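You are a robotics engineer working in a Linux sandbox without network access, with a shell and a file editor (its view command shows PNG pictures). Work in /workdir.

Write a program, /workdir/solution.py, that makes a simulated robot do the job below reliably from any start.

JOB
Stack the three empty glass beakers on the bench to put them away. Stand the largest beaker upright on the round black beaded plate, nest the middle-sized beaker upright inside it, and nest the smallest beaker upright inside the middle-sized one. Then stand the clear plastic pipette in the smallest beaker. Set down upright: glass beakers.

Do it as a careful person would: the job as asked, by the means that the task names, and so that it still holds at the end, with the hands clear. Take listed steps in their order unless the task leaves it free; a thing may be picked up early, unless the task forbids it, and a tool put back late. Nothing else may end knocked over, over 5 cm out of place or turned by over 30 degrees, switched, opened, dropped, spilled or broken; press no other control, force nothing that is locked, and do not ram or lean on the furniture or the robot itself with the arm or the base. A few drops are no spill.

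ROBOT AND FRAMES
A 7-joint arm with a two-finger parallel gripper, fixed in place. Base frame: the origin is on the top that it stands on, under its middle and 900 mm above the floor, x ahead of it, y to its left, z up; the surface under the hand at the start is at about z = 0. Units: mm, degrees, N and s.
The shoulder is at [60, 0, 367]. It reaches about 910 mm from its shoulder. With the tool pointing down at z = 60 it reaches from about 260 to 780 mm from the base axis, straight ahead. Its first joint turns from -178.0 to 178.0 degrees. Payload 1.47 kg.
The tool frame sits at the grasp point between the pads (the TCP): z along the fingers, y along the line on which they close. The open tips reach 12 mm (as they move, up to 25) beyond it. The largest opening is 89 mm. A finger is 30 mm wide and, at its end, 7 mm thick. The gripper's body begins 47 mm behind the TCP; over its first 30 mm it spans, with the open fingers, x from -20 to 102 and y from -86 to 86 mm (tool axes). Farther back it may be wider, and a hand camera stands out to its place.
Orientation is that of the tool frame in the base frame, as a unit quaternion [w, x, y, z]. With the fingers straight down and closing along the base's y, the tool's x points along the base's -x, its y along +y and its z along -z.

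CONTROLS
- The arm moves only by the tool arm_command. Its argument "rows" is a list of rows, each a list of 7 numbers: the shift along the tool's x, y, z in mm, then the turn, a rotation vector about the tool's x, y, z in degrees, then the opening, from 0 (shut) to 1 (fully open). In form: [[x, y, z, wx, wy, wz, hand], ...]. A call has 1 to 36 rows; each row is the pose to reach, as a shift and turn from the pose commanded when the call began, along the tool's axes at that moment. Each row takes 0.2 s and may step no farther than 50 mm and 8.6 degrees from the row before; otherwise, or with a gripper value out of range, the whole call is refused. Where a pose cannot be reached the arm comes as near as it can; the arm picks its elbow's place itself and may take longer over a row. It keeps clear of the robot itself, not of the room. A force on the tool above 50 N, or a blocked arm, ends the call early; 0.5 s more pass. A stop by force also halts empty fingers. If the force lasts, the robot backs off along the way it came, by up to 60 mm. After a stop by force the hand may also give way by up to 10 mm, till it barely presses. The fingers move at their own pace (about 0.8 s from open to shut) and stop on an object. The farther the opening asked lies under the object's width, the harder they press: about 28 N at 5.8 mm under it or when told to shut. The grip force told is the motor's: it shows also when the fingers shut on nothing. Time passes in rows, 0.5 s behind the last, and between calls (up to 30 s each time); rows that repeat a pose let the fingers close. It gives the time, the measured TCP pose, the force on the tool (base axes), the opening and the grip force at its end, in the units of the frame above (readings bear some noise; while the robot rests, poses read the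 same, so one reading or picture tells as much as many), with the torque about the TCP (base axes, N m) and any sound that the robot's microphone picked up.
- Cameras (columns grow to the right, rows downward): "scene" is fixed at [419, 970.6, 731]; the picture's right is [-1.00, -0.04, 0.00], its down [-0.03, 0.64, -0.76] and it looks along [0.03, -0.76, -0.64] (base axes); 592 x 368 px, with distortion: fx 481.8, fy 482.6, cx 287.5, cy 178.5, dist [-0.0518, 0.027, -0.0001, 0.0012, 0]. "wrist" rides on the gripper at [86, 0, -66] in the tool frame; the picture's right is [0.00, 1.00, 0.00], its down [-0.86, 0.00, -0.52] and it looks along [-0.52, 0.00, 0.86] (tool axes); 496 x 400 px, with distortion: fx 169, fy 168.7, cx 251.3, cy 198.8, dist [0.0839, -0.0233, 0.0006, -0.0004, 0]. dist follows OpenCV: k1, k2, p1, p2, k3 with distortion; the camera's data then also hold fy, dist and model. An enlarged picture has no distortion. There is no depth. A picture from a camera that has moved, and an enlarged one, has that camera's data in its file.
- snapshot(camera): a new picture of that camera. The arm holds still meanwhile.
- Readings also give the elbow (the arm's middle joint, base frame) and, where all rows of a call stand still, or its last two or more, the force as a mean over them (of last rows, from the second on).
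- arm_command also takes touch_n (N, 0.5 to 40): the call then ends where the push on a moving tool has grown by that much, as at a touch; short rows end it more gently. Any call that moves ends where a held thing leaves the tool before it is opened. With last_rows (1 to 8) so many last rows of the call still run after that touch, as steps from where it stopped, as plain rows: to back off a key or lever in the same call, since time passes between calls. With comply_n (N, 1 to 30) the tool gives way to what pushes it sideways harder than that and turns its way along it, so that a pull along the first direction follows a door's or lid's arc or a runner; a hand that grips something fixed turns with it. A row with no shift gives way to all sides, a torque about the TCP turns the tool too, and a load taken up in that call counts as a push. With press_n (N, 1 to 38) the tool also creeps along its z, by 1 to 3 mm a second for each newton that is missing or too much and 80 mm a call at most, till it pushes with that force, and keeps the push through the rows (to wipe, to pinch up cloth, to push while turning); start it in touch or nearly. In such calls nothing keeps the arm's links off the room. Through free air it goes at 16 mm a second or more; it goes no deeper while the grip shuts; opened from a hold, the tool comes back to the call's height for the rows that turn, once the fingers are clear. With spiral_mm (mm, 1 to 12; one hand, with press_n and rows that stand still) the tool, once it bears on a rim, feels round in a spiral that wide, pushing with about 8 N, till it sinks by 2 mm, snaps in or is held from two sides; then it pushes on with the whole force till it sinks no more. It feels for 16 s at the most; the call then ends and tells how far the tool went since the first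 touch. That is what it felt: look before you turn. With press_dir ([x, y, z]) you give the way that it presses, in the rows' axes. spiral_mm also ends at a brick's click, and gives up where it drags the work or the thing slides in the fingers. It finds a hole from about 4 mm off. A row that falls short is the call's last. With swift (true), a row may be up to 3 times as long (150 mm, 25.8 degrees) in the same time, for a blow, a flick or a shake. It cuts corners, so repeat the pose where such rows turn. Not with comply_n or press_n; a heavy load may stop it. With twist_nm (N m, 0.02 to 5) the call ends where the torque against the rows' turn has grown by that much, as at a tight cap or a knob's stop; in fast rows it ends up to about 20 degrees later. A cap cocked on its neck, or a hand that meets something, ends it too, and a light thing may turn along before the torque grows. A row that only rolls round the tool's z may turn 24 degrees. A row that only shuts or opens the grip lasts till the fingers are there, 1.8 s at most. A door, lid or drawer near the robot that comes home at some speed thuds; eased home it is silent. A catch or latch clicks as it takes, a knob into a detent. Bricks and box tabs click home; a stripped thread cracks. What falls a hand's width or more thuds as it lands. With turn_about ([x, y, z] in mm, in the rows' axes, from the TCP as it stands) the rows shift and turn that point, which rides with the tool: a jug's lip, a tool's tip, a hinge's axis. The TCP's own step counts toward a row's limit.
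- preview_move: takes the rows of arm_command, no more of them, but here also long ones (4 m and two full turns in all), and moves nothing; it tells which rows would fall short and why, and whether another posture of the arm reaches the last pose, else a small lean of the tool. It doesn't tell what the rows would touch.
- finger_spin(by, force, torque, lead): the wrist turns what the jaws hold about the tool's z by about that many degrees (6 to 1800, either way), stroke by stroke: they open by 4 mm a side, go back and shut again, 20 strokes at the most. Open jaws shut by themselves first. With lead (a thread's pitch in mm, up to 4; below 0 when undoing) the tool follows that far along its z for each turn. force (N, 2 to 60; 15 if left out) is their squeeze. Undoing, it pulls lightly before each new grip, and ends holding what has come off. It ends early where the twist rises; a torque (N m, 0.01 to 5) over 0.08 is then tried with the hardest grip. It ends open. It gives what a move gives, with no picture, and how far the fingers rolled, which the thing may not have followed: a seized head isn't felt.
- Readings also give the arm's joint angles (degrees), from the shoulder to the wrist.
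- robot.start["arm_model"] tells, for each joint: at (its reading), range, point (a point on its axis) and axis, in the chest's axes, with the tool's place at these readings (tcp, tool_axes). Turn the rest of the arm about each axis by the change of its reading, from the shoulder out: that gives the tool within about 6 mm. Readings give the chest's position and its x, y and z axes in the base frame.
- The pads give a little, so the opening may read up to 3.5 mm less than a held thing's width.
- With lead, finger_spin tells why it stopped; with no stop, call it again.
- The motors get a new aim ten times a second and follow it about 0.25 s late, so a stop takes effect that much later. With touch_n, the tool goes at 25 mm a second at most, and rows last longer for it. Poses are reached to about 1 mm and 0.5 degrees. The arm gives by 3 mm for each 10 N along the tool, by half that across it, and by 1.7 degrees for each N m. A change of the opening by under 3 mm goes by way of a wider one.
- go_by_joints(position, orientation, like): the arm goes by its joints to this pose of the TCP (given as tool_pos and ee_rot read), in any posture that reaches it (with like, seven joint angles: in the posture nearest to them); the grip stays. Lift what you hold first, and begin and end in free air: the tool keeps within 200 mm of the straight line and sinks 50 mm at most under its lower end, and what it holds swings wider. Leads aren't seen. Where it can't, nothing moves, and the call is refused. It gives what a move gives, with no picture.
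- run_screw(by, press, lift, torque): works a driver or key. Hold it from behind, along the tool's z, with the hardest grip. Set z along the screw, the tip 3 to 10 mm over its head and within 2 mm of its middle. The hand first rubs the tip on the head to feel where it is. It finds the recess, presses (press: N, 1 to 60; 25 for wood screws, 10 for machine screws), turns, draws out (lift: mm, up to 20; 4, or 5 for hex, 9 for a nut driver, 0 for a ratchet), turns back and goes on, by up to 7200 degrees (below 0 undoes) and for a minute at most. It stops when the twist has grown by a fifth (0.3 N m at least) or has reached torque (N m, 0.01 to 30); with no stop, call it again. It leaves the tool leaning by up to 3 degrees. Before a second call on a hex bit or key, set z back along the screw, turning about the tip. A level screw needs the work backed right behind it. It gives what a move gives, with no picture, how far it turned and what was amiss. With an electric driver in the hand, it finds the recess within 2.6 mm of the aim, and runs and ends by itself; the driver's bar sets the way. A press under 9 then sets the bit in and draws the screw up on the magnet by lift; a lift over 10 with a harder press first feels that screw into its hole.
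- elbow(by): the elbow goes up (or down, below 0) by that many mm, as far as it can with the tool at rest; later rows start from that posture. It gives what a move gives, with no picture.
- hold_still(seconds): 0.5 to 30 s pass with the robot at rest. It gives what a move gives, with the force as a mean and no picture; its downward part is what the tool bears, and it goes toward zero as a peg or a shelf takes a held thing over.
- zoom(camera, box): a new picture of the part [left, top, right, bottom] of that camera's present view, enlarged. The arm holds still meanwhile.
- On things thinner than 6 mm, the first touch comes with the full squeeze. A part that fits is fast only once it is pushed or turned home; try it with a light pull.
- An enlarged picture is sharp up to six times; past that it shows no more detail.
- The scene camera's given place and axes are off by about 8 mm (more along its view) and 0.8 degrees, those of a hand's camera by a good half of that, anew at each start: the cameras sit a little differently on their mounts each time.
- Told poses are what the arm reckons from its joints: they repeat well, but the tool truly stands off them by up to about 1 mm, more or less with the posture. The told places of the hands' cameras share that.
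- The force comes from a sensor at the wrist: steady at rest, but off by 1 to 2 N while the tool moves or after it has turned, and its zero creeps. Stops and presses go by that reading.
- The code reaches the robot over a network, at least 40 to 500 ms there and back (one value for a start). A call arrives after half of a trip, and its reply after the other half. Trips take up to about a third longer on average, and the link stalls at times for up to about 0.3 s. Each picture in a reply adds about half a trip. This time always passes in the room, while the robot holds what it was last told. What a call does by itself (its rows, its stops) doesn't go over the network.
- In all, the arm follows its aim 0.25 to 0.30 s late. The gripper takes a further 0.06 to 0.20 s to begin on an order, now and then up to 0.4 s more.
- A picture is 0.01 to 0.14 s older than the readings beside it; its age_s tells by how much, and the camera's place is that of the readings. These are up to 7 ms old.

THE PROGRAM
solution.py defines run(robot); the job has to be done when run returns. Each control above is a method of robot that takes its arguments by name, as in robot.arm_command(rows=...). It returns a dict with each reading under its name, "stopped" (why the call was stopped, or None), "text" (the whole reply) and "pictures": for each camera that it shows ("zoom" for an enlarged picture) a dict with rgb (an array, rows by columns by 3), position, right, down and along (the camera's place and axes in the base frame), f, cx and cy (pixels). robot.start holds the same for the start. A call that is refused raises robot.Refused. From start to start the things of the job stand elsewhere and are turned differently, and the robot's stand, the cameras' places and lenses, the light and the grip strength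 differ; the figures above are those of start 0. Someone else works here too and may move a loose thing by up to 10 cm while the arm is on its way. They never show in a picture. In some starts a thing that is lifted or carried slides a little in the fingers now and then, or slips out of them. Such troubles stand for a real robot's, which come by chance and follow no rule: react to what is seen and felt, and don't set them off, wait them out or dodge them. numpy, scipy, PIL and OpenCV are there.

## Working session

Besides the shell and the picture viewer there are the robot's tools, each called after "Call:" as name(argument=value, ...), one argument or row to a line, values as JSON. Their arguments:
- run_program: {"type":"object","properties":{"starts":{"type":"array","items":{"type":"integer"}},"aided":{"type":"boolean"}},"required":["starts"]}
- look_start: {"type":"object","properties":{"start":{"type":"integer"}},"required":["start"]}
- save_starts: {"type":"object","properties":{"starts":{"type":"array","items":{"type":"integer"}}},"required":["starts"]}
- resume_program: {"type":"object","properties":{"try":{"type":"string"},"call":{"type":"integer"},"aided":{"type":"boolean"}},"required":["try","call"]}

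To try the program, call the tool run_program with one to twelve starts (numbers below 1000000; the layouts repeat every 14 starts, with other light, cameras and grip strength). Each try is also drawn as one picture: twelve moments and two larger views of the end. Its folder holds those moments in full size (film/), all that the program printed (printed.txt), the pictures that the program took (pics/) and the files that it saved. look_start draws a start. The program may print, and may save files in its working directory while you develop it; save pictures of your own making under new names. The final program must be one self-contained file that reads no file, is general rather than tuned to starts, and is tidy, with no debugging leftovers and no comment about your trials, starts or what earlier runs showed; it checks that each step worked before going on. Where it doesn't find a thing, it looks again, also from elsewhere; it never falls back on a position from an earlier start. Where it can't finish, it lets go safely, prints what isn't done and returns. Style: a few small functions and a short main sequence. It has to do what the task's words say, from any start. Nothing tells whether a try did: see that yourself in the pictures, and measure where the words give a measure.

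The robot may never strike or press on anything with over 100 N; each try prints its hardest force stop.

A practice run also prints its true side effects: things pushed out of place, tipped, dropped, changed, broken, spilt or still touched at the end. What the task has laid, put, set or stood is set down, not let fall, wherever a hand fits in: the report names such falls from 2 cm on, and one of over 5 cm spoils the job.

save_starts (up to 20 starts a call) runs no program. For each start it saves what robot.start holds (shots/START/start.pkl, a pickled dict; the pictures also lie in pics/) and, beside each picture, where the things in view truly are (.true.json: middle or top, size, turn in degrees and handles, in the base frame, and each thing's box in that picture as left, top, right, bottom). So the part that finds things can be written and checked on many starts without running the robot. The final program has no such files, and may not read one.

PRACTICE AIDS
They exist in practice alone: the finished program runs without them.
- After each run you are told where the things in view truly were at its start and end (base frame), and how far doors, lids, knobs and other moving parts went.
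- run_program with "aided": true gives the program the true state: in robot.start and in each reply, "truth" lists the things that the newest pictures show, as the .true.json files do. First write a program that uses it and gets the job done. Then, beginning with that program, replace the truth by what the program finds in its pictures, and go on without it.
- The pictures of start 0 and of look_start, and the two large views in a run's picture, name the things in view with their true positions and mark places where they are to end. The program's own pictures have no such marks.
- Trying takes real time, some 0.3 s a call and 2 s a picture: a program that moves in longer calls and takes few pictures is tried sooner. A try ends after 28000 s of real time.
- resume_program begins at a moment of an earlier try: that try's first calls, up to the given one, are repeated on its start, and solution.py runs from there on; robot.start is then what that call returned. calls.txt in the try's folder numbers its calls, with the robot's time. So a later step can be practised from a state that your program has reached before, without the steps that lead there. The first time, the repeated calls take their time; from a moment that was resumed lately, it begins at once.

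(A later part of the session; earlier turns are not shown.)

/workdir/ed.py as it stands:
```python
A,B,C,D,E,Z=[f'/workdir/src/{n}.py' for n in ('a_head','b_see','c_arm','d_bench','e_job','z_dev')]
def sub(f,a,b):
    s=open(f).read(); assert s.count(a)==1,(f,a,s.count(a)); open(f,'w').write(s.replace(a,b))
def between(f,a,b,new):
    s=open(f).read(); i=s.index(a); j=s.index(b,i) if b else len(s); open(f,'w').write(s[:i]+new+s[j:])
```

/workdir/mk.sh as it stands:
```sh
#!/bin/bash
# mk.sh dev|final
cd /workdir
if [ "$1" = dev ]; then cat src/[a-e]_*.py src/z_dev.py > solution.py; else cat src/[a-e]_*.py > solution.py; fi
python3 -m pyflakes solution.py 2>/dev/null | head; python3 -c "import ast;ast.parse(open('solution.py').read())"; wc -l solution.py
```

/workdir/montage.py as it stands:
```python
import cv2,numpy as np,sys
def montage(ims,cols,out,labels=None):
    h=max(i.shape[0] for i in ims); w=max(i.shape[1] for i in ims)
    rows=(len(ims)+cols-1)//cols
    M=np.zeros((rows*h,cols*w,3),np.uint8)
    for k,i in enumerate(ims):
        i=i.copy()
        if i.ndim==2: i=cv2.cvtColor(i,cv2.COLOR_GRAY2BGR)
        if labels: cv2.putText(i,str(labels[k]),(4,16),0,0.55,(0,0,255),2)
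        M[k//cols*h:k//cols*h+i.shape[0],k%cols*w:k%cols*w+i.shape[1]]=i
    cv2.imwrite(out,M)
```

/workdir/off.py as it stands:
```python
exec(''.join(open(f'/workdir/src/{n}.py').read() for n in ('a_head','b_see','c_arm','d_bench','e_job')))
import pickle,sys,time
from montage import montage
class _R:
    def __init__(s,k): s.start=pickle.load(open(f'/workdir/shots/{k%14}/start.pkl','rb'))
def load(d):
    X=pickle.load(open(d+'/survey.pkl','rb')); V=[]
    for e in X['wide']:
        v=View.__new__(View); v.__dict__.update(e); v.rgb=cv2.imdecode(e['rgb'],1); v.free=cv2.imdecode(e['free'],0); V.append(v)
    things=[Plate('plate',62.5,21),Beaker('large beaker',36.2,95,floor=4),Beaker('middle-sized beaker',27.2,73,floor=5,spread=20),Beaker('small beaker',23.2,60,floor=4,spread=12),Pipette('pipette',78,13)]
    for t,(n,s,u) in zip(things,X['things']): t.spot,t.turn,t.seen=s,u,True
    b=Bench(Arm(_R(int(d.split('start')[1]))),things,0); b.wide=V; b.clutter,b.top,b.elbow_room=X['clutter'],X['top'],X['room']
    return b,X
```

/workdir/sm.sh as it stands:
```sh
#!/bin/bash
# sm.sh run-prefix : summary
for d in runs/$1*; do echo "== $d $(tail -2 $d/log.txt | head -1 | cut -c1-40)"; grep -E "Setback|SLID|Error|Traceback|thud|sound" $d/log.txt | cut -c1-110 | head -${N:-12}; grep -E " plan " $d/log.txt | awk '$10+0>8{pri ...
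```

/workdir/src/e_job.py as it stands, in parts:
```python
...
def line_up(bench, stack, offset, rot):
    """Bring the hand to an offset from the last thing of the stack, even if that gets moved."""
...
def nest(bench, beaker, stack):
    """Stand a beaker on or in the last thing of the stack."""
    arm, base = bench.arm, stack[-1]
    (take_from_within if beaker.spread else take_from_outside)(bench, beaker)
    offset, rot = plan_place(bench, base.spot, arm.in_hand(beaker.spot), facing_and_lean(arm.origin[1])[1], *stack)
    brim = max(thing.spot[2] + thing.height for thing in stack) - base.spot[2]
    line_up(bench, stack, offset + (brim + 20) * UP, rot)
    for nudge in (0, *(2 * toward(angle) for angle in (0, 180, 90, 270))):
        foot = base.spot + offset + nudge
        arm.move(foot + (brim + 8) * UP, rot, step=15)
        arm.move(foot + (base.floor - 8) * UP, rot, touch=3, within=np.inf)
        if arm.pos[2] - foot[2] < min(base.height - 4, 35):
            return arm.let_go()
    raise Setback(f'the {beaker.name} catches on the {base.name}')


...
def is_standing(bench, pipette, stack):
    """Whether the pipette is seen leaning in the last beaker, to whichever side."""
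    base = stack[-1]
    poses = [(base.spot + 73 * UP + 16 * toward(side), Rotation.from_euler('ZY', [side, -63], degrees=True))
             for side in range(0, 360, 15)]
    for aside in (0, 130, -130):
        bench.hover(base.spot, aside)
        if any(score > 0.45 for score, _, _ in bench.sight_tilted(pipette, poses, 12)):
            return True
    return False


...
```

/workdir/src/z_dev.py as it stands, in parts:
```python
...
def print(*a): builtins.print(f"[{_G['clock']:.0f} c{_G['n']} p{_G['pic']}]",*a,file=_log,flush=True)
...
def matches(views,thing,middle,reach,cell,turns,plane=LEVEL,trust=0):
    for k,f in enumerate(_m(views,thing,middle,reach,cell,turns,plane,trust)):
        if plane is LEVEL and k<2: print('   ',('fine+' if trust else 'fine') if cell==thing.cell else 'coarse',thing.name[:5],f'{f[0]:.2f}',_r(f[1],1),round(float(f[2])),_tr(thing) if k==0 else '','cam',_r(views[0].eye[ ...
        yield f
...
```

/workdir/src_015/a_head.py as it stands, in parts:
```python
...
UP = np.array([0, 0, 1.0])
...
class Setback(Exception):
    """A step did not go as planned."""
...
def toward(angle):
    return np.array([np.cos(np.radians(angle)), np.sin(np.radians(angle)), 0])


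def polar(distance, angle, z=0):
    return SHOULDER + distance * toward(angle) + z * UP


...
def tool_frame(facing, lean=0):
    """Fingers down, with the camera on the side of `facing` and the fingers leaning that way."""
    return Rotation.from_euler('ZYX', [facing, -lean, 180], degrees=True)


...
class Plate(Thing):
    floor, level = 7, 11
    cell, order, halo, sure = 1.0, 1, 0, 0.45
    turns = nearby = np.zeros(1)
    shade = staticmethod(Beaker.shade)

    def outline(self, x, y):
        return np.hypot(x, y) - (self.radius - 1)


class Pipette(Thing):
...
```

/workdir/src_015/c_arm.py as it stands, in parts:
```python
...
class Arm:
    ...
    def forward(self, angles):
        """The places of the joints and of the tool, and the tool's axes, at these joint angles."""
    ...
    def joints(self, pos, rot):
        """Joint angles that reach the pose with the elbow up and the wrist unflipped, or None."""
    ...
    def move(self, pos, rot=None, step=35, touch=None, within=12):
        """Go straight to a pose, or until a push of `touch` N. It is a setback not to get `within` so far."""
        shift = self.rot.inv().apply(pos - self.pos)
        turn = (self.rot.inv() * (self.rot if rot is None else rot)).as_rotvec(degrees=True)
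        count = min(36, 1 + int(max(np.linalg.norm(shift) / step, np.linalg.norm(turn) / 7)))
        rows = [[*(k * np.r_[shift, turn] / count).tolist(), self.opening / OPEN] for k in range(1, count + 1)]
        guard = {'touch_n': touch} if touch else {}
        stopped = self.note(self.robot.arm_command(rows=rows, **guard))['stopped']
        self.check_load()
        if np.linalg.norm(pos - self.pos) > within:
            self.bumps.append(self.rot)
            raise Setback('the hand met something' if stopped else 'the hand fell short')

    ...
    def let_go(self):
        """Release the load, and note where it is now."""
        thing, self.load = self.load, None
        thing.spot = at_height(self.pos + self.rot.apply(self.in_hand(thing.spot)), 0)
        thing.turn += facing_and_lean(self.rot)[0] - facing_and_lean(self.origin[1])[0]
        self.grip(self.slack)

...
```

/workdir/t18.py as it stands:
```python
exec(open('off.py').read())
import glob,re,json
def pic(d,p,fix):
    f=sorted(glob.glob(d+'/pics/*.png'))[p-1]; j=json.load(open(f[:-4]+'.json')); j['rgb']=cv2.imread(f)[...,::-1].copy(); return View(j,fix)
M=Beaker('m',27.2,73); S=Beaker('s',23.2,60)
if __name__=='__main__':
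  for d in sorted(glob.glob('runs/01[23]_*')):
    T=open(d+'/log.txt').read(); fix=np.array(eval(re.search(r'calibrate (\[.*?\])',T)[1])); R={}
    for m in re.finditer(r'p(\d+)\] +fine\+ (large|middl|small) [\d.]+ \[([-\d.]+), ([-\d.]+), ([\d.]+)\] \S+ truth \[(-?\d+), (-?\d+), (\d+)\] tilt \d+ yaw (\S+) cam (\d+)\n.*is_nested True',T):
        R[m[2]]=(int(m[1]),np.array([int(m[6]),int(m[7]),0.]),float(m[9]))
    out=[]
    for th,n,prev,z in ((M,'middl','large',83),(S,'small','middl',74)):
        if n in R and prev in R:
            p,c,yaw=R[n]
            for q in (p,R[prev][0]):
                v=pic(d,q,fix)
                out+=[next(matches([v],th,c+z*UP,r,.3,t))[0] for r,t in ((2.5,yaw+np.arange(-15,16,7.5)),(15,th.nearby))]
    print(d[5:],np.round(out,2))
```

```bash
cd /workdir && f(){ awk -F'[ c]+' -v a=$2 -v b=$3 '{n=$2+0} n>=a && n<=b' runs/$1/log.txt | sed 's/stopped in row/row/; s/; the commanded pose now lies on the//; s/arm_command //; s/  */ /g' | cut -c1-130; }; echo 63; f 016_start63 100 235 | grep -v -E "fine.*(plate|large) [01]\.[6-9]|free_spot|row 1: touch"; echo 64;  f 016_start64 100 112
```

```text
63
[142 c102 p51] take_hold ([806.6, -258.0, 76.3], 68.8, [-19, 72, -1, 54, 1, 30, -1]) 3s
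[145 c104 p51] plan yaw -45 lean 25 risk 0.0 r 366 off [-1, 0, 76] 0s
[151 c107 p51] carry ([426, -10, 162], [25, -5, -24, 157, -63, 22, 105], 69.2) 10s
[153 c109 p52] SLID large [-6, 0, 24] tilt 7 w 69.2
[153 c109 p52] fine+ plate 1.01 [426.2, -9.9, 11.0] 0 truth [426, -9, 11] tilt 0 yaw -56.0 cam 258
[156 c112 p53] SLID large [-6, 0, 24] tilt 7 w 69.2
[166 c122 p53] Setback: the large beaker catches on the plate.
[167 c123 p53] plan yaw -45 lean 25 risk 0.0 r 520 off [-1, 0, 76] 0s
[172 c126 p53] carry ([574, -68, 106], [24, 30, -29, 129, -33, 10, 84], 69.2) 9s
[175 c128 p53] let_go ([574.7, -68.4, 98.8], 88.8) 1s
[184 c135 p54] fine+ large 0.56 [579.5, -74.8, 94.0] -64 truth [580, -74, 48] tilt 0 yaw -68.0 cam 368
[188 c138 p55] plan yaw 0 lean -0 risk 0.0 r 525 off [0, 0, 77] 4s
[205 c146 p57] fine+ large 0.08 [571.7, -75.7, 94.0] 161 truth [635, -150, 48] tilt 0 yaw -70.0 cam 215
[205 c146 p57] Setback: the large beaker has been moved.
[213 c153 p58] fine+ large 0.07 [581.0, -87.7, 94.0] -139 truth [635, -150, 48] tilt 0 yaw -70.0 cam 368
[216 c155 p59] coarse large 0.31 [636.1, -150.1, 94.0] -90 truth [635, -150, 48] tilt 0 yaw -70.0 cam 368
[217 c157 p60] fine large 0.42 [635.5, -151.6, 94.0] -60 truth [635, -150, 48] tilt 0 yaw -70.0 cam 368
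[222 c160 p61] plan yaw 0 lean -0 risk 0.0 r 594 off [0, 0, 77] 3s
[245 c171 p64] fine+ large 0.54 [634.3, -150.1, 94.0] -75 truth [635, -150, 48] tilt 0 yaw -70.0 cam 170
[250 c174 p64] take_hold ([634.4, -150.6, 77.6], 70.9, [-15, 44, 0, 97, -1, 39, 0]) 2s
[253 c176 p64] plan yaw -45 lean 0 risk 0.1 r 366 off [0, 0, 77] 0s
[255 c177 p64] stop row 5: the held thing left the tool; the commande [] [634.6, -150.7, 232.7] [0.0, -0.4, -0.4] w 62.8
[257 c178 p64] let_go ([634.6, -150.8, 232.6], 88.8) 1s
[257 c178 p64] Setback: the large beaker is not in the hand.
[262 c183 p65] fine+ large 0.06 [622.2, -157.6, 94.0] -75 truth [627, -182, 48] tilt 0 yaw -63.0 cam 367
[264 c185 p66] coarse large 0.53 [627.3, -182.4, 94.0] -90 truth [627, -182, 48] tilt 0 yaw -63.0 cam 367
[266 c187 p67] fine large 0.52 [626.7, -182.1, 94.0] -60 truth [627, -182, 48] tilt 0 yaw -63.0 cam 367
[269 c190 p68] plan yaw 0 lean -0 risk 0.0 r 596 off [0, 0, 77] 2s
[290 c201 p71] fine+ large 0.45 [625.8, -181.8, 94.0] -60 truth [627, -182, 48] tilt 0 yaw -63.0 cam 169
[296 c204 p71] take_hold ([625.6, -181.4, 77.6], 68.8, [-16, 44, -2, 97, 2, 39, -1]) 2s
[299 c206 p71] plan yaw -45 lean 0 risk 0.1 r 366 off [1, 0, 77] 0s
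[305 c209 p71] carry ([428, -11, 163], [-4, -1, 2, 150, 0, 32, 45], 69.2) 9s
[306 c211 p72] SLID large [1, -1, 25] tilt 0 w 69.2
[309 c214 p73] SLID large [1, 0, 26] tilt 0 w 69.2
[309 c214 p73] fine+ plate 1.01 [426.2, -10.9, 11.0] 0 truth [427, -11, 11] tilt 0 yaw -56.0 cam 186
[318 c224 p73] Setback: the large beaker catches on the plate.
[320 c225 p73] plan yaw -45 lean 0 risk 0.0 r 520 off [1, 0, 77] 0s
[325 c228 p73] carry ([576, -69, 108], [-7, 29, -1, 117, 1, 34, 44], 69.2) 9s
[328 c230 p73] let_go ([575.1, -69.4, 102.0], 88.8) 4s
64
[155 c102 p51] take_hold ([690.1, 39.1, 77.2], 71.2, [3, 50, 1, 85, -1, 44, 1]) 3s
[158 c104 p51] plan yaw -45 lean 0 risk 0.1 r 218 off [0, 0, 77] 0s
[161 c105 p51] stop row 4: the held thing left the tool; the commande [] [690.3, 38.6, 198.2] [-0.1, 0.3, -0.2] w 62.4
[162 c106 p51] let_go ([690.4, 38.6, 198.2], 88.4) 1s
[162 c106 p51] Setback: the large beaker is not in the hand.
[169 c112 p52] fine+ large 0.60 [691.1, 31.1, 94.0] -135 truth [690, 30, 48] tilt 0 yaw -129.0 cam 373
```

```bash
cd /workdir && cat pm.py; python3 - <<'EOF'
import glob,cv2
from montage import montage
I=[]
for d,ps in (('016_start59',(52,53,54)),('016_start58',(52,53,54))):
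    F=sorted(glob.glob(f'runs/{d}/pics/*.png')); I+=[cv2.imread(F[p-1]) for p in ps]
montage(I,3,'v/a.png')
EOF
```

```text
import sys,glob,cv2
from montage import montage
ims=[];lab=[]
for k in sys.argv[1:]:
    if not k.isdigit(): f=sorted(glob.glob(f'runs/{k}/pics/*.png')); d=k; continue
    x=f[int(k)-1]; im=cv2.imread(x); s=400/max(im.shape[:2]); ims.append(cv2.resize(im,None,fx=s,fy=s,interpolation=cv2.INTER_AREA)); lab.append(d+' p'+k)
montage(ims,4,'v/a.png',lab)
```

View /workdir/v/a.png

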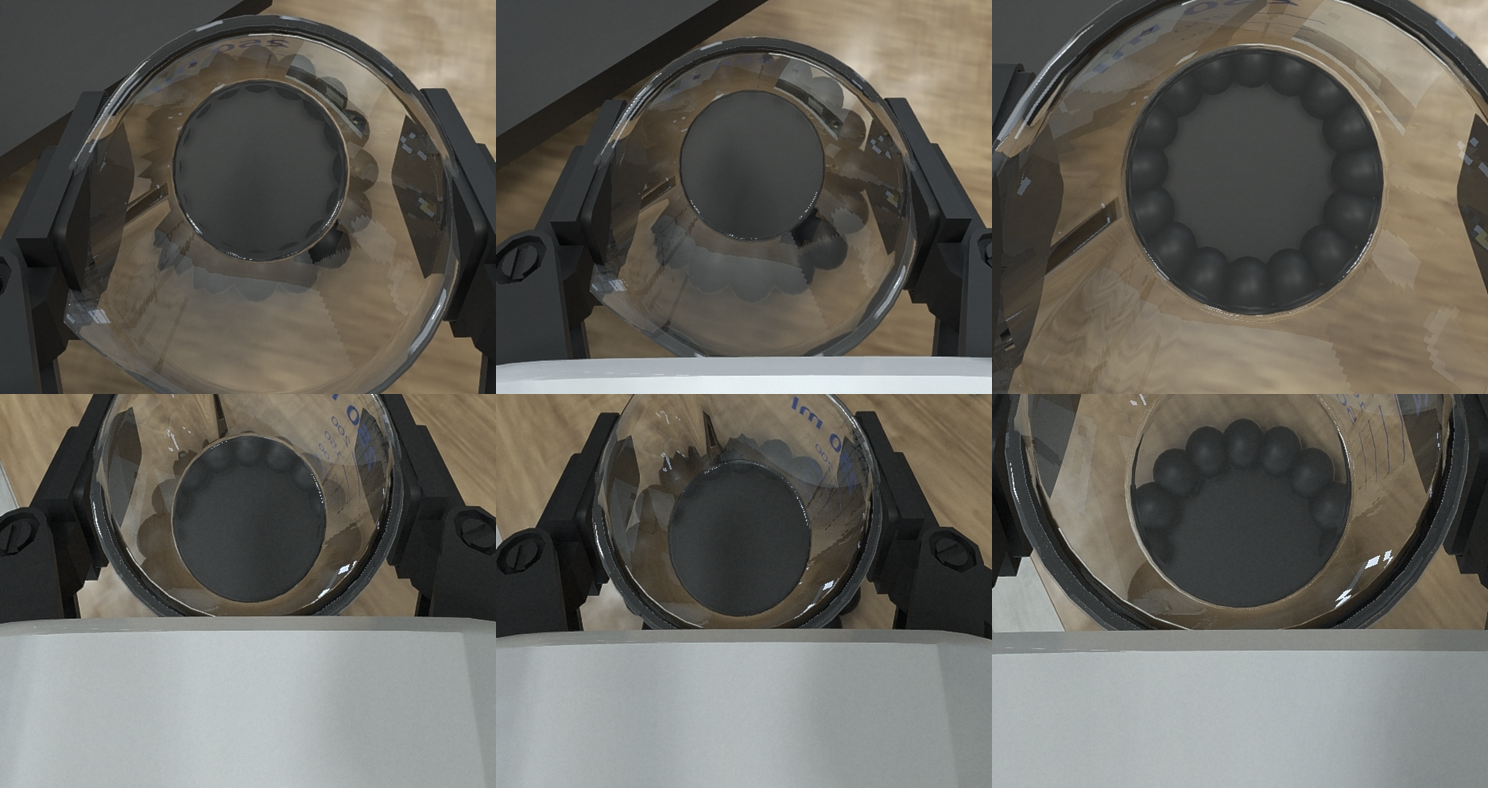

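```bash
cd /workdir && cat > t24.py <<'EOF'
exec(open('t18.py').read().split("if __name__")[0])
P=Pipette('p',78,13); I=[]
for d in sorted(glob.glob('runs/016_*')):
    T=open(d+'/log.txt').read(); fix=np.array(eval(re.search(r'calibrate (\[.*?\])',T)[1]))
    p=int(re.search(r'p(\d+)\] is_standing',T)[1]); q=int(re.findall(r'p(\d+)\] is_nested',T)[-1])-1
    c=np.array(eval(re.findall(r'fine small \S+ (\[.*?\])',T)[-1])); c[2]=16
    out=[]
    for k in (p,q):
        v=pic(d,k,fix)
        F=[next(matches([v],P,c+73*UP+16*toward(s),10,.8,np.arange(-12,13,1.5),Rotation.from_euler('ZY',[s,-63],degrees=True)))[0] for s in range(0,360,15)]
        out.append(round(float(max(F)),2))
    print(d[9:],out,end='; ')
    if d[-2:] in ('66','62','64'): I.append(pic(d,p,fix).rgb[...,::-1])
montage(I,3,'v/a.png')
EOF
python3 t24.py
```

```text
start56 [0.65, 0.16]; start57 [0.63, 0.16]; start58 [0.71, 0.16]; start59 [0.72, 0.17]; start60 [0.66, 0.16]; start61 [0.66, 0.17]; start62 [0.52, 0.18]; start63 [0.7, 0.16]; start64 [0.72, 0.24]; start65 [0.71, 0.17]; start66 [0.48, 0.16]; start67 [0.62, 0.18]; 
```

View /workdir/v/a.png

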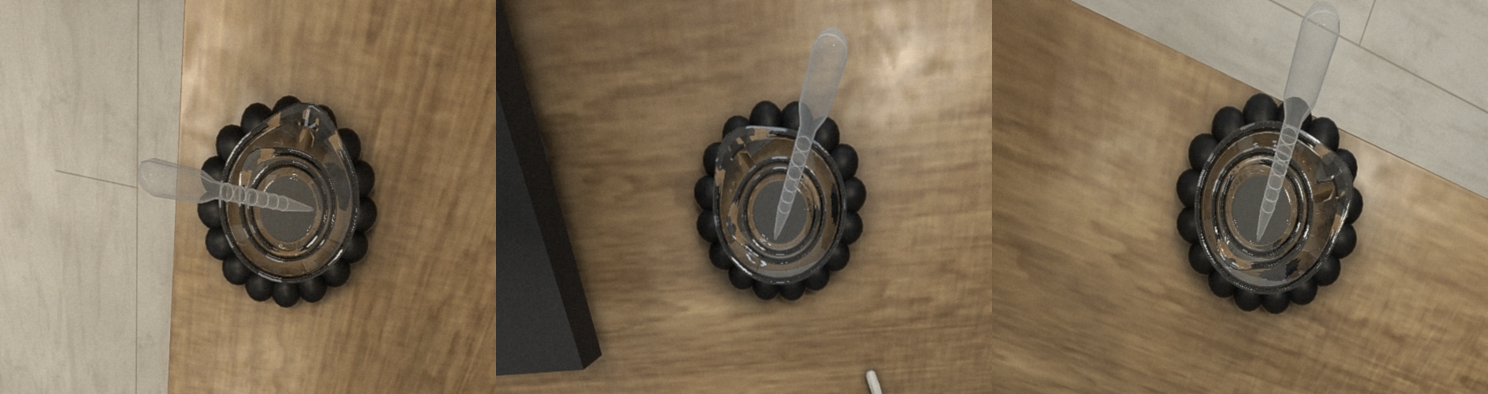

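```bash
cd /workdir && cat > e3.py <<'EOF'
from ed import *
sub(A,"cell, order, halo, sure = 1.0, 1, 0, 0.45","cell, order, halo, sure = 1.0, 1, 0, 0.55")
sub(E,"any(score > 0.45 for","any(score > 0.36 for")
between(E,"    line_up(bench, stack, offset + (brim + 20) * UP, rot)","    raise Setback(f'the {beaker.name} catches","""    line_up(bench, stack, offset + (brim + 20) * UP, rot)
    for nudge in (0, *(2 * toward(angle) for angle in (0, 180, 90, 270))):
        foot = base.spot + offset + nudge
        arm.move(foot + (brim + 20) * UP, rot, step=15)
        arm.move(foot + (base.floor - 8) * UP, rot, touch=3, within=np.inf)
        if arm.pos[2] - foot[2] < 45:  # down, allowing for a slide in the fingers; a rim would stop it higher
            return arm.let_go()
""")
EOF
python3 e3.py && ./mk.sh dev
```

```text
933 solution.py
```

Call:
run_program(
  starts=[62,63,64,68,69,80,78,81,79,72],
  aided=true,
)

```text
start 62: the program ran to its end; ended at 404 s after 276 calls; force stops 0; side effects: none; picture: runs/017_start62/film.png
truly, at the start (base frame, mm): large glass beaker middle [558.0, 651.0, 48.0], turned 31.0 degrees; beaded black coaster middle [294.0, 341.0, 11.0], turned -86.0 degrees; glass beaker middle [426.0, 159.0, 37.0], turned 111.0 degrees; small glass beaker middle [390.0, 477.0, 30.0], turned -80.0 degrees; short plastic pipette middle [242.0, 17.0, 5.0], turned 132.0 degrees
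truly, at the end (base frame, mm): large glass beaker middle [294.0, 341.0, 55.0], turned 100.0 degrees; beaded black coaster middle [294.0, 341.0, 11.0], turned -86.0 degrees; glass beaker middle [296.0, 341.0, 48.0], turned 97.0 degrees; small glass beaker middle [296.0, 341.0, 45.0], turned -125.0 degrees; short plastic pipette middle [274.0, 337.0, 88.0], turned -100.0 degrees; magnetic stir bar middle [381.0, 112.0, 4.0], turned -25.0 degrees; stirrer speed dial middle [330.0, -58.0, 57.0], turned to 0.0 degrees (shut 0.0, open 270.0); scale tare button middle [523.0, 93.0, 19.0], slid to -0.0 (shut 0.0, open 2.0)
truly, parts that move: alcohol pump slides from 0 (shut) to 13 (open) mm: -0 at the start, -0 to -0 on the way, -0 at the end; scale tare button slides from 0 (shut) to 2 (open) mm: -0 at the start, -0 to -0 on the way, -0 at the end; stirrer speed dial turns from 0 (shut) to 270 (open) degrees: 0 at the start, 0 to 0 on the way, 0 at the end

start 63: the program ran to its end; ended at 455 s after 285 calls; force stops 0; side effects: none; picture: runs/017_start63/film.png
truly, at the start (base frame, mm): large glass beaker middle [808.0, -257.0, 48.0], turned -34.0 degrees; beaded black coaster middle [426.0, -9.0, 11.0], turned -56.0 degrees; glass beaker middle [529.0, -188.0, 37.0], turned 17.0 degrees; small glass beaker middle [883.0, -68.0, 30.0], turned -159.0 degrees; short plastic pipette middle [283.0, -160.0, 5.0], turned 87.0 degrees; stirrer speed dial middle [292.0, -274.0, 57.0], turned to 0.0 degrees (shut 0.0, open 270.0); dropper cap middle [160.0, -420.0, 85.0], turned 180.0 degrees; dropper cap middle [75.0, -420.0, 85.0], turned -173.0 degrees; perfume bottle cap middle [70.0, -220.0, 73.0], turned -175.0 degrees; magnetic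 stirrer middle [330.0, -340.0, 25.0], turned 180.0 degrees; unlabelled perfume bottle middle [150.0, -310.0, 36.0], turned 175.0 degrees; dropper bottle middle [160.0, -420.0, 64.0], turned 180.0 degrees; atomiser button middle [-30.0, -220.0, 108.0], slid to -0.0 (shut 0.0, open 5.0); unlabelled perfume bottle middle [70.0, -220.0, 36.0], turned -175.0 degrees; dropper bottle middle [75.0, -420.0, 64.0], turned -173.0 degrees; magnetic stir bar middle [448.0, -191.0, 4.0], turned -70.0 degrees
truly, at the end (base frame, mm): large glass beaker middle [425.0, -11.0, 55.0], turned -61.0 degrees; beaded black coaster middle [426.0, -9.0, 11.0], turned -56.0 degrees; glass beaker middle [425.0, -10.0, 48.0], turned -7.0 degrees; small glass beaker middle [425.0, -10.0, 45.0], turned -157.0 degrees; short plastic pipette middle [425.0, 10.0, 88.0], turned 91.0 degrees; magnetic stir bar middle [448.0, -191.0, 4.0], turned -70.0 degrees; stirrer speed dial middle [292.0, -274.0, 57.0], turned to 0.0 degrees (shut 0.0, open 270.0); scale tare button middle [535.0, -304.0, 19.0], slid to -0.0 (shut 0.0, open 2.0); magnetic stirrer middle [330.0, -340.0, 25.0], turned 180.0 degrees; scale middle [590.0, -390.0, 9.0], turned 180.0 degrees; perfume bottle cap middle [70.0, -220.0, 73.0], turned -175.0 degrees
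truly, parts that move: stirrer speed dial turns from 0 (shut) to 270 (open) degrees: 0 at the start, 0 to 0 on the way, 0 at the end; atomiser button slides from 0 (shut) to 5 (open) mm: -0 at the start, -0 to -0 on the way, -0 at the end; alcohol pump slides from 0 (shut) to 13 (open) mm: -0 at the start, -0 to -0 on the way, -0 at the end; scale tare button slides from 0 (shut) to 2 (open) mm: -0 at the start, -0 to -0 on the way, -0 at the end

start 64: the program ran to its end; ended at 500 s after 287 calls; force stops 0; side effects: none; picture: runs/017_start64/film.png
truly, at the start (base frame, mm): large glass beaker middle [690.0, 38.0, 48.0], turned -144.0 degrees; beaded black coaster middle [272.0, -49.0, 11.0], turned -89.0 degrees; glass beaker middle [827.0, -220.0, 37.0], turned -146.0 degrees; small glass beaker middle [536.0, 50.0, 30.0], turned 93.0 degrees; short plastic pipette middle [183.0, -160.0, 5.0], turned 87.0 degrees; magnetic stir bar middle [348.0, -191.0, 4.0], turned -70.0 degrees; scale tare button middle [435.0, -304.0, 19.0], slid to -0.0 (shut 0.0, open 2.0); stirrer speed dial middle [192.0, -274.0, 57.0], turned to 0.0 degrees (shut 0.0, open 270.0); alcohol pump middle [730.0, -388.0, 199.0], slid to -0.0 (shut 0.0, open 13.0); scale middle [490.0, -390.0, 9.0], turned 180.0 degrees; stirring rod middle [750.0, -165.0, 3.0], turned 0.0 degrees; magnetic stirrer middle [230.0, -340.0, 25.0], turned 180.0 degrees
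truly, at the end (base frame, mm): large glass beaker middle [272.0, -50.0, 55.0], turned 155.0 degrees; beaded black coaster middle [272.0, -49.0, 11.0], turned -89.0 degrees; glass beaker middle [270.0, -47.0, 48.0], turned -147.0 degrees; small glass beaker middle [269.0, -47.0, 45.0], turned 29.0 degrees; short plastic pipette middle [278.0, -30.0, 89.0], turned 151.0 degrees; stirrer speed dial middle [192.0, -274.0, 57.0], turned to 0.0 degrees (shut 0.0, open 270.0); magnetic stir bar middle [348.0, -191.0, 4.0], turned -70.0 degrees; magnetic stirrer middle [230.0, -340.0, 25.0], turned 180.0 degrees; scale tare button middle [435.0, -304.0, 19.0], slid to -0.0 (shut 0.0, open 2.0); perfume bottle cap middle [-30.0, -220.0, 73.0], turned -175.0 degrees; unlabelled perfume bottle middle [50.0, -310.0, 36.0], turned 175.0 degrees; dropper cap middle [60.0, -420.0, 85.0], turned 180.0 degrees; unlabelled perfume bottle middle [-30.0, -220.0, 36.0], turned -175.0 degrees; dropper bottle middle [60.0, -420.0, 64.0], turned 180.0 degrees; dropper cap middle [-25.0, -420.0, 85.0], turned -173.0 degrees; scale middle [490.0, -390.0, 9.0], turned 180.0 degrees
truly, parts that move: scale tare button slides from 0 (shut) to 2 (open) mm: -0 at the start, -0 to -0 on the way, -0 at the end; stirrer speed dial turns from 0 (shut) to 270 (open) degrees: 0 at the start, 0 to 0 on the way, 0 at the end; alcohol pump slides from 0 (shut) to 13 (open) mm: -0 at the start, -0 to -0 on the way, -0 at the end

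start 68: the program ran to its end; ended at 240 s after 134 calls; force stops 0; side effects: none; picture: runs/017_start68/film.png
truly, at the start (base frame, mm): large glass beaker middle [756.0, 374.0, 48.0], turned 141.0 degrees; beaded black coaster middle [403.0, 374.0, 11.0], turned 84.0 degrees; glass beaker middle [598.0, 447.0, 37.0], turned 126.0 degrees; small glass beaker middle [549.0, 275.0, 30.0], turned 70.0 degrees; short plastic pipette middle [348.0, 123.0, 5.0], turned 132.0 degrees; dropper cap middle [446.0, -148.0, 85.0], turned -135.0 degrees; dropper cap middle [385.0, -208.0, 85.0], turned -128.0 degrees; stirrer speed dial middle [436.0, 48.0, 57.0], turned to 0.0 degrees (shut 0.0, open 270.0); dropper bottle middle [446.0, -148.0, 64.0], turned -135.0 degrees; unlabelled perfume bottle middle [361.0, -78.0, 36.0], turned -140.0 degrees; perfume bottle cap middle [240.0, -71.0, 73.0], turned -130.0 degrees; magnetic stirrer middle [509.0, 28.0, 25.0], turned -135.0 degrees; dropper bottle middle [385.0, -208.0, 64.0], turned -128.0 degrees; dropper cap middle [325.0, -269.0, 85.0], turned -121.0 degrees; atomiser button middle [170.0, -141.0, 108.0], slid to -0.0 (shut 0.0, open 5.0); unlabelled perfume bottle middle [240.0, -71.0, 36.0], turned -130.0 degrees
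truly, at the end (base frame, mm): large glass beaker middle [813.0, 449.0, 48.0], turned 133.0 degrees; beaded black coaster middle [403.0, 374.0, 11.0], turned 84.0 degrees; glass beaker middle [598.0, 447.0, 37.0], turned 126.0 degrees; small glass beaker middle [549.0, 275.0, 30.0], turned 70.0 degrees; short plastic pipette middle [348.0, 123.0, 5.0], turned 132.0 degrees; alcohol pump middle [896.0, 348.0, 199.0], slid to -0.0 (shut 0.0, open 13.0); alcohol dispenser middle [912.0, 333.0, 84.0], turned -135.0 degrees; scale tare button middle [629.0, 199.0, 19.0], slid to -0.0 (shut 0.0, open 2.0); scale middle [728.0, 177.0, 9.0], turned -135.0 degrees; stirring rod middle [753.0, 520.0, 3.0], turned 45.0 degrees; plastic measuring cylinder middle [1046.0, 425.0, 100.0], turned 45.0 degrees; magnetic stir bar middle [487.0, 218.0, 4.0], turned -25.0 degrees
truly, parts that move: stirrer speed dial turns from 0 (shut) to 270 (open) degrees: 0 at the start, 0 to 0 on the way, 0 at the end; atomiser button slides from 0 (shut) to 5 (open) mm: -0 at the start, -0 to -0 on the way, -0 at the end; alcohol pump slides from 0 (shut) to 13 (open) mm: -0 at the start, -0 to -0 on the way, -0 at the end; scale tare button slides from 0 (shut) to 2 (open) mm: -0 at the start, -0 to -0 on the way, -0 at the end

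start 69: the program ran to its end; ended at 503 s after 316 calls; force stops 0; side effects: none; picture: runs/017_start69/film.png
truly, at the start (base frame, mm): large glass beaker middle [610.0, 521.0, 48.0], turned 163.0 degrees; beaded black coaster middle [434.0, 382.0, 11.0], turned -141.0 degrees; glass beaker middle [759.0, 384.0, 37.0], turned -94.0 degrees; small glass beaker middle [500.0, 596.0, 30.0], turned -78.0 degrees; short plastic pipette middle [348.0, 123.0, 5.0], turned 132.0 degrees; magnetic stir bar middle [487.0, 218.0, 4.0], turned -25.0 degrees
truly, at the end (base frame, mm): large glass beaker middle [433.0, 383.0, 55.0], turned 120.0 degrees; beaded black coaster middle [434.0, 382.0, 11.0], turned -141.0 degrees; glass beaker middle [432.0, 380.0, 48.0], turned 3.0 degrees; small glass beaker middle [431.0, 380.0, 45.0], turned -87.0 degrees; short plastic pipette middle [417.0, 395.0, 88.0], turned -155.0 degrees; magnetic stir bar middle [487.0, 218.0, 4.0], turned -25.0 degrees; stirrer speed dial middle [436.0, 48.0, 57.0], turned to 0.0 degrees (shut 0.0, open 270.0); scale tare button middle [629.0, 199.0, 19.0], slid to -0.0 (shut 0.0, open 2.0); magnetic stirrer middle [509.0, 28.0, 25.0], turned -135.0 degrees
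truly, parts that move: stirrer speed dial turns from 0 (shut) to 270 (open) degrees: 0 at the start, 0 to 0 on the way, 0 at the end; alcohol pump slides from 0 (shut) to 13 (open) mm: -0 at the start, -0 to -0 on the way, -0 at the end; scale tare button slides from 0 (shut) to 2 (open) mm: -0 at the start, -0 to -0 on the way, -0 at the end; atomiser button slides from 0 (shut) to 5 (open) mm: -0 at the start, -0 to -0 on the way, -0 at the end

start 80: the program ran to its end; ended at 397 s after 256 calls; force stops 0; side effects: none; picture: runs/017_start80/film.png
truly, at the start (base frame, mm): large glass beaker middle [798.0, -263.0, 48.0], turned 16.0 degrees; beaded black coaster middle [357.0, 50.0, 11.0], turned 177.0 degrees; glass beaker middle [504.0, -213.0, 37.0], turned 173.0 degrees; small glass beaker middle [499.0, 92.0, 30.0], turned 88.0 degrees; short plastic pipette middle [183.0, -160.0, 5.0], turned 87.0 degrees; stirrer speed dial middle [192.0, -274.0, 57.0], turned to 0.0 degrees (shut 0.0, open 270.0); magnetic stirrer middle [230.0, -340.0, 25.0], turned 180.0 degrees; dropper cap middle [60.0, -420.0, 85.0], turned 180.0 degrees; magnetic stir bar middle [348.0, -191.0, 4.0], turned -70.0 degrees; scale tare button middle [435.0, -304.0, 19.0], slid to -0.0 (shut 0.0, open 2.0); dropper bottle middle [60.0, -420.0, 64.0], turned 180.0 degrees; unlabelled perfume bottle middle [50.0, -310.0, 36.0], turned 175.0 degrees; scale middle [490.0, -390.0, 9.0], turned 180.0 degrees
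truly, at the end (base frame, mm): large glass beaker middle [356.0, 51.0, 55.0], turned 130.0 degrees; beaded black coaster middle [357.0, 50.0, 11.0], turned 177.0 degrees; glass beaker middle [353.0, 51.0, 48.0], turned -81.0 degrees; small glass beaker middle [352.0, 51.0, 45.0], turned 155.0 degrees; short plastic pipette middle [357.0, 71.0, 88.0], turned 164.0 degrees; magnetic stir bar middle [348.0, -191.0, 4.0], turned -70.0 degrees; stirrer speed dial middle [192.0, -274.0, 57.0], turned to 0.0 degrees (shut 0.0, open 270.0); scale tare button middle [435.0, -304.0, 19.0], slid to -0.0 (shut 0.0, open 2.0); magnetic stirrer middle [230.0, -340.0, 25.0], turned 180.0 degrees
truly, parts that move: stirrer speed dial turns from 0 (shut) to 270 (open) degrees: 0 at the start, 0 to 0 on the way, 0 at the end; scale tare button slides from 0 (shut) to 2 (open) mm: -0 at the start, -0 to -0 on the way, -0 at the end; alcohol pump slides from 0 (shut) to 13 (open) mm: -0 at the start, -0 to -0 on the way, -0 at the end; atomiser button slides from 0 (shut) to 5 (open) mm: -0 at the start, -0 to -0 on the way, -0 at the end; gift box flap turns from 0 (shut) to 150 (open) degrees: -0 at the start, -0 to -0 on the way, -0 at the end

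start 78: the program ran to its end; ended at 544 s after 309 calls; force stops 0; side effects: none; picture: runs/017_start78/film.png
truly, at the start (base frame, mm): large glass beaker middle [690.0, 38.0, 48.0], turned -144.0 degrees; beaded black coaster middle [272.0, -49.0, 11.0], turned -89.0 degrees; glass beaker middle [827.0, -220.0, 37.0], turned -146.0 degrees; small glass beaker middle [536.0, 50.0, 30.0], turned 93.0 degrees; short plastic pipette middle [183.0, -160.0, 5.0], turned 87.0 degrees
truly, at the end (base frame, mm): large glass beaker middle [273.0, -48.0, 55.0], turned -89.0 degrees; beaded black coaster middle [272.0, -49.0, 11.0], turned -89.0 degrees; glass beaker middle [271.0, -48.0, 48.0], turned -142.0 degrees; small glass beaker middle [271.0, -48.0, 46.0], turned 115.0 degrees; short plastic pipette middle [279.0, -28.0, 89.0], turned 160.0 degrees; stirrer speed dial middle [192.0, -274.0, 57.0], turned to 0.0 degrees (shut 0.0, open 270.0); magnetic stir bar middle [348.0, -191.0, 4.0], turned -70.0 degrees; magnetic stirrer middle [230.0, -340.0, 25.0], turned 180.0 degrees; scale tare button middle [435.0, -304.0, 19.0], slid to -0.0 (shut 0.0, open 2.0); perfume bottle cap middle [-30.0, -220.0, 73.0], turned -175.0 degrees; unlabelled perfume bottle middle [50.0, -310.0, 36.0], turned 175.0 degrees; dropper cap middle [60.0, -420.0, 85.0], turned 180.0 degrees; unlabelled perfume bottle middle [-30.0, -220.0, 36.0], turned -175.0 degrees; dropper bottle middle [60.0, -420.0, 64.0], turned 180.0 degrees; scale middle [490.0, -390.0, 9.0], turned 180.0 degrees; dropper cap middle [-25.0, -420.0, 85.0], turned -173.0 degrees
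truly, parts that move: alcohol pump slides from 0 (shut) to 13 (open) mm: -0 at the start, -0 to -0 on the way, -0 at the end; scale tare button slides from 0 (shut) to 2 (open) mm: -0 at the start, -0 to -0 on the way, -0 at the end; stirrer speed dial turns from 0 (shut) to 270 (open) degrees: 0 at the start, 0 to 0 on the way, 0 at the end

start 81: the program ran to its end; ended at 475 s after 313 calls; force stops 0; side effects: none; picture: runs/017_start81/film.png
truly, at the start (base frame, mm): large glass beaker middle [773.0, -14.0, 48.0], turned 160.0 degrees; beaded black coaster middle [432.0, -75.0, 11.0], turned 83.0 degrees; glass beaker middle [818.0, -273.0, 37.0], turned -43.0 degrees; small glass beaker middle [574.0, 60.0, 30.0], turned -16.0 degrees; short plastic pipette middle [183.0, -160.0, 5.0], turned 87.0 degrees
truly, at the end (base frame, mm): large glass beaker middle [433.0, -74.0, 55.0], turned 178.0 degrees; beaded black coaster middle [432.0, -75.0, 11.0], turned 83.0 degrees; glass beaker middle [433.0, -75.0, 48.0], turned -86.0 degrees; small glass beaker middle [433.0, -75.0, 45.0], turned -80.0 degrees; short plastic pipette middle [440.0, -55.0, 88.0], turned 144.0 degrees; magnetic stir bar middle [348.0, -191.0, 4.0], turned -70.0 degrees; scale tare button middle [435.0, -304.0, 19.0], slid to -0.0 (shut 0.0, open 2.0); stirrer speed dial middle [192.0, -274.0, 57.0], turned to 0.0 degrees (shut 0.0, open 270.0); scale middle [490.0, -390.0, 9.0], turned 180.0 degrees; magnetic stirrer middle [230.0, -340.0, 25.0], turned 180.0 degrees; alcohol pump middle [730.0, -388.0, 199.0], slid to -0.0 (shut 0.0, open 13.0); stirring rod middle [750.0, -165.0, 3.0], turned 0.0 degrees
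truly, parts that move: alcohol pump slides from 0 (shut) to 13 (open) mm: -0 at the start, -0 to -0 on the way, -0 at the end; scale tare button slides from 0 (shut) to 2 (open) mm: -0 at the start, -0 to -0 on the way, -0 at the end; stirrer speed dial turns from 0 (shut) to 270 (open) degrees: 0 at the start, 0 to 0 on the way, 0 at the end

start 79: the program ran to its end; ended at 430 s after 286 calls; force stops 0; side effects: none; picture: runs/017_start79/film.png
truly, at the start (base frame, mm): large glass beaker middle [513.0, -631.0, 48.0], turned 178.0 degrees; beaded black coaster middle [231.0, -242.0, 11.0], turned -96.0 degrees; glass beaker middle [156.0, -728.0, 37.0], turned -153.0 degrees; small glass beaker middle [298.0, -504.0, 30.0], turned 179.0 degrees; short plastic pipette middle [17.0, -242.0, 5.0], turned 42.0 degrees; magnetic stir bar middle [112.0, -381.0, 4.0], turned -115.0 degrees; stirrer speed dial middle [-58.0, -330.0, 57.0], turned to 0.0 degrees (shut 0.0, open 270.0); scale tare button middle [93.0, -523.0, 19.0], slid to -0.0 (shut 0.0, open 2.0); magnetic stirrer middle [-78.0, -403.0, 25.0], turned 135.0 degrees
truly, at the end (base frame, mm): large glass beaker middle [232.0, -243.0, 55.0], turned 126.0 degrees; beaded black coaster middle [231.0, -243.0, 11.0], turned -96.0 degrees; glass beaker middle [230.0, -244.0, 48.0], turned -116.0 degrees; small glass beaker middle [230.0, -244.0, 45.0], turned -126.0 degrees; short plastic pipette middle [242.0, -226.0, 88.0], turned 120.0 degrees; magnetic stir bar middle [112.0, -381.0, 4.0], turned -115.0 degrees; stirrer speed dial middle [-58.0, -330.0, 57.0], turned to 0.0 degrees (shut 0.0, open 270.0); scale tare button middle [93.0, -523.0, 19.0], slid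 to -0.0 (shut 0.0, open 2.0); magnetic stirrer middle [-78.0, -403.0, 25.0], turned 135.0 degrees; scale middle [71.0, -622.0, 9.0], turned 135.0 degrees; perfume bottle cap middle [-177.0, -134.0, 73.0], turned 140.0 degrees; unlabelled perfume bottle middle [-184.0, -255.0, 36.0], turned 130.0 degrees
truly, parts that move: stirrer speed dial turns from 0 (shut) to 270 (open) degrees: 0 at the start, 0 to 0 on the way, 0 at the end; scale tare button slides from 0 (shut) to 2 (open) mm: -0 at the start, -0 to -0 on the way, -0 at the end; alcohol pump slides from 0 (shut) to 13 (open) mm: -0 at the start, -0 to -0 on the way, -0 at the end

start 72: the program ran to its end; ended at 491 s after 286 calls; force stops 0; side effects: none; picture: runs/017_start72/film.png
truly, at the start (base frame, mm): large glass beaker middle [879.0, 72.0, 48.0], turned 32.0 degrees; beaded black coaster middle [410.0, 55.0, 11.0], turned 26.0 degrees; glass beaker middle [826.0, -194.0, 37.0], turned 80.0 degrees; small glass beaker middle [754.0, -70.0, 30.0], turned -19.0 degrees; short plastic pipette middle [233.0, -110.0, 5.0], turned 87.0 degrees; stirrer speed dial middle [242.0, -224.0, 57.0], turned to 0.0 degrees (shut 0.0, open 270.0); dropper cap middle [110.0, -370.0, 85.0], turned 180.0 degrees; magnetic stirrer middle [280.0, -290.0, 25.0], turned 180.0 degrees; dropper cap middle [25.0, -370.0, 85.0], turned -173.0 degrees; dropper bottle middle [110.0, -370.0, 64.0], turned 180.0 degrees; unlabelled perfume bottle middle [100.0, -260.0, 36.0], turned 175.0 degrees; magnetic stir bar middle [398.0, -141.0, 4.0], turned -70.0 degrees; perfume bottle cap middle [20.0, -170.0, 73.0], turned -175.0 degrees; scale tare button middle [485.0, -254.0, 19.0], slid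 to -0.0 (shut 0.0, open 2.0); dropper bottle middle [25.0, -370.0, 64.0], turned -173.0 degrees; unlabelled perfume bottle middle [20.0, -170.0, 36.0], turned -175.0 degrees
truly, at the end (base frame, mm): large glass beaker middle [409.0, 56.0, 55.0], turned 82.0 degrees; beaded black coaster middle [410.0, 55.0, 11.0], turned 26.0 degrees; glass beaker middle [409.0, 55.0, 48.0], turned 40.0 degrees; small glass beaker middle [410.0, 56.0, 45.0], turned -51.0 degrees; short plastic pipette middle [409.0, 76.0, 88.0], turned 171.0 degrees; magnetic stir bar middle [398.0, -141.0, 4.0], turned -70.0 degrees; scale tare button middle [485.0, -254.0, 19.0], slid to -0.0 (shut 0.0, open 2.0); stirrer speed dial middle [242.0, -224.0, 57.0], turned to 0.0 degrees (shut 0.0, open 270.0); magnetic stirrer middle [280.0, -290.0, 25.0], turned 180.0 degrees; scale middle [540.0, -340.0, 9.0], turned 180.0 degrees
truly, parts that move: stirrer speed dial turns from 0 (shut) to 270 (open) degrees: 0 at the start, 0 to 0 on the way, 0 at the end; scale tare button slides from 0 (shut) to 2 (open) mm: -0 at the start, -0 to -0 on the way, -0 at the end; alcohol pump slides from 0 (shut) to 13 (open) mm: -0 at the start, -0 to -0 on the way, -0 at the end; atomiser button slides from 0 (shut) to 5 (open) mm: -0 at the start, -0 to -0 on the way, -0 at the end
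```

```bash
cd /workdir; N=4 ./sm.sh 017 | cut -c1-120; sed -n '/c9[0-9] /,$p' runs/017_start68/log.txt | cut -c1-140 | head -14; sed -n '95,104p' runs/017_start68/calls.txt | cut -c1-150; cat > t25.py <<'EOF'
exec(open('off.py').read())
from scipy.optimize import minimize
b,X=load('runs/017_start68'); a=b.arm
print(np.round(a.robot.start['arm_model']['range']).tolist())
for z in (45,60,77,85):
  out=[]
  for lean in (55,65,70,75,80):
    r=830
    while a.joints(polar(r+1,30,z),tool_frame(30,lean)) is not None: r+=1
    out.append((lean,r))
  print(z,out)
for j4 in (0,5,10,15,20,24,30):
    p,_=a.forward([0,90,0,j4,0,0,0]); print(j4,np.round(np.linalg.norm(p[5]-p[1]),1),end='; ')
print(np.round(p))
EOF
python3 t25.py
```

```text
== runs/017_start62 [404 c276 p88] The beakers are nested on
[120 c96 p50] Setback: the large beaker has been moved.
[370 c257 p85]     SLID pipet [1, 0, 4] tilt 86 w 12.0
[381 c262 p86]     SLID pipet [0, -1, 3] tilt 19 w 12.0
[385 c265 p87]     SLID pipet [0, -1, 4] tilt 19 w 12.0
(-45/-0 r413 15.1) (-45/0 r413 21.4) (-45/30 r420 37.3) 0.54 0.53 0.53 ([104, 0, 97], 0.82 0.69 
== runs/017_start63 [455 c285 p87] The beakers are nested on
[429 c271 p85]     SLID pipet [-2, 0, 8] tilt 14 w 12.0
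[433 c274 p86]     SLID pipet [-2, 0, 7] tilt 14 w 12.0
(-45/0 r365 8.4) (-45/0 r365 10.1) 0.55 0.55 0.51 ([104, 0, 93], 0.84 0.74 
== runs/017_start64 [500 c287 p87] The beakers are nested on
0.55 0.52 0.50 ([104, 1, 93], 0.82 0.73 
== runs/017_start68 [240 c134 p62] Stopped: the large beaker
[132 c96 p50] Setback: the large beaker has been moved.
[148 c110 p54] Setback: there is no clear way to the large beaker.
[172 c116 p56] Setback: there is no clear way to the large beaker.
[196 c122 p58] Setback: there is no clear way to the large beaker.

== runs/017_start69 [502 c316 p92] The beakers are nested on
0.58 0.57 0.54 ([107, -1, 93], 0.82 0.61 
== runs/017_start72 [490 c286 p87] The beakers are nested on
(-45/-0 r354 8.6) (-149/30 r206 9.9) 0.55 0.57 0.58 ([104, 0, 93], 0.78 0.64 
== runs/017_start78 [543 c309 p93] The beakers are nested on
[362 c211 p73] Setback: the small beaker has been moved.
(-130/30 r203 24.4) 0.56 0.56 0.50 ([104, 0, 93], 0.83 0.72 
== runs/017_start79 [430 c286 p87] The beakers are nested on
(-10/15 r734 12.6) (45/0 r297 9.0) 0.57 0.52 0.47 ([106, 0, 93], 0.8 0.69 
== runs/017_start80 [396 c256 p82] The beakers are nested on
(45/35 r300 8.9) (70/-0 r300 42.9) (70/0 r298 47.8) (-130/30 r202 15.9) (-95/-39 r296 8.8) 0.52 0.52 0.50 ([104, 0, 92],
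== runs/017_start81 [475 c313 p92] The beakers are nested on
[135 c104 p51] Setback: the hand met something.
[138 c106 p51] Setback: the large beaker is not in the hand.
0.55 0.58 0.49 ([105, 0, 93], 0.83 0.64 
[125 c93 p49]     fine+ large 0.83 [754.2, 374.9, 94.0] 150 truth [756, 374, 48] tilt 0 yaw 141.0 cam 307
[132 c96 p50]     fine+ large 0.05 [759.0, 362.0, 94.0] -60 truth [813, 449, 48] tilt 0 yaw 133.0 cam 239
[132 c96 p50] Setback: the large beaker has been moved.
[140 c103 p51]     fine+ large 0.07 [758.1, 386.9, 94.0] -180 truth [813, 449, 48] tilt 0 yaw 133.0 cam 400
[143 c105 p52]     coarse large 0.46 [811.6, 449.1, 94.0] 135 truth [813, 449, 48] tilt 0 yaw 133.0 cam 400
[145 c107 p53]     fine large 0.53 [811.6, 449.4, 94.0] 135 truth [813, 449, 48] tilt 0 yaw 133.0 cam 400
[148 c110 p54]     fine+ large 0.83 [811.6, 449.4, 94.0] 135 truth [813, 449, 48] tilt 0 yaw 133.0 cam 401
[148 c110 p54] plan None 17s
[148 c110 p54] Setback: there is no clear way to the large beaker.
[169 c113 p55]     fine+ large 0.80 [811.3, 449.4, 94.0] 135 truth [813, 449, 48] tilt 0 yaw 133.0 cam 400
[172 c116 p56]     fine+ large 0.82 [811.6, 449.4, 94.0] 135 truth [813, 449, 48] tilt 0 yaw 133.0 cam 400
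[172 c116 p56] plan None 23s
[172 c116 p56] Setback: there is no clear way to the large beaker.
[193 c119 p57]     fine+ large 0.82 [811.3, 449.4, 94.0] 135 truth [813, 449, 48] tilt 0 yaw 133.0 cam 400
95 131.7 s hold_still
96 131.9 s zoom
97 134.0 s arm_command
98 135.5 s arm_command
99 137.1 s arm_command
100 138.2 s arm_command
101 139.3 s go_by_joints
102 140.5 s hold_still
103 140.7 s zoom
104 143.0 s hold_still
[[-175.0, 175.0], [-116.0, 118.0], [-175.0, 175.0], [-3.0, 181.0], [-175.0, 175.0], [-95.0, 178.0], [-175.0, 175.0]]
45 [(55, 848), (65, 839), (70, 830), (75, 830), (80, 830)]
60 [(55, 854), (65, 846), (70, 837), (75, 830), (80, 830)]
77 [(55, 860), (65, 853), (70, 846), (75, 835), (80, 830)]
85 [(55, 863), (65, 857), (70, 849), (75, 840), (80, 830)]
0 636.1; 5 641.1; 10 644.8; 15 647.4; 20 648.7; 24 648.9; 30 647.7; [[ 60.   0. 367.]
 [ 60.   0. 367.]
 [353.   0. 367.]
 [353.   0. 314.]
 [689.   0. 210.]
 [689.   0. 210.]
 [811.   0. 228.]
 [940.   0. 153.]]
```

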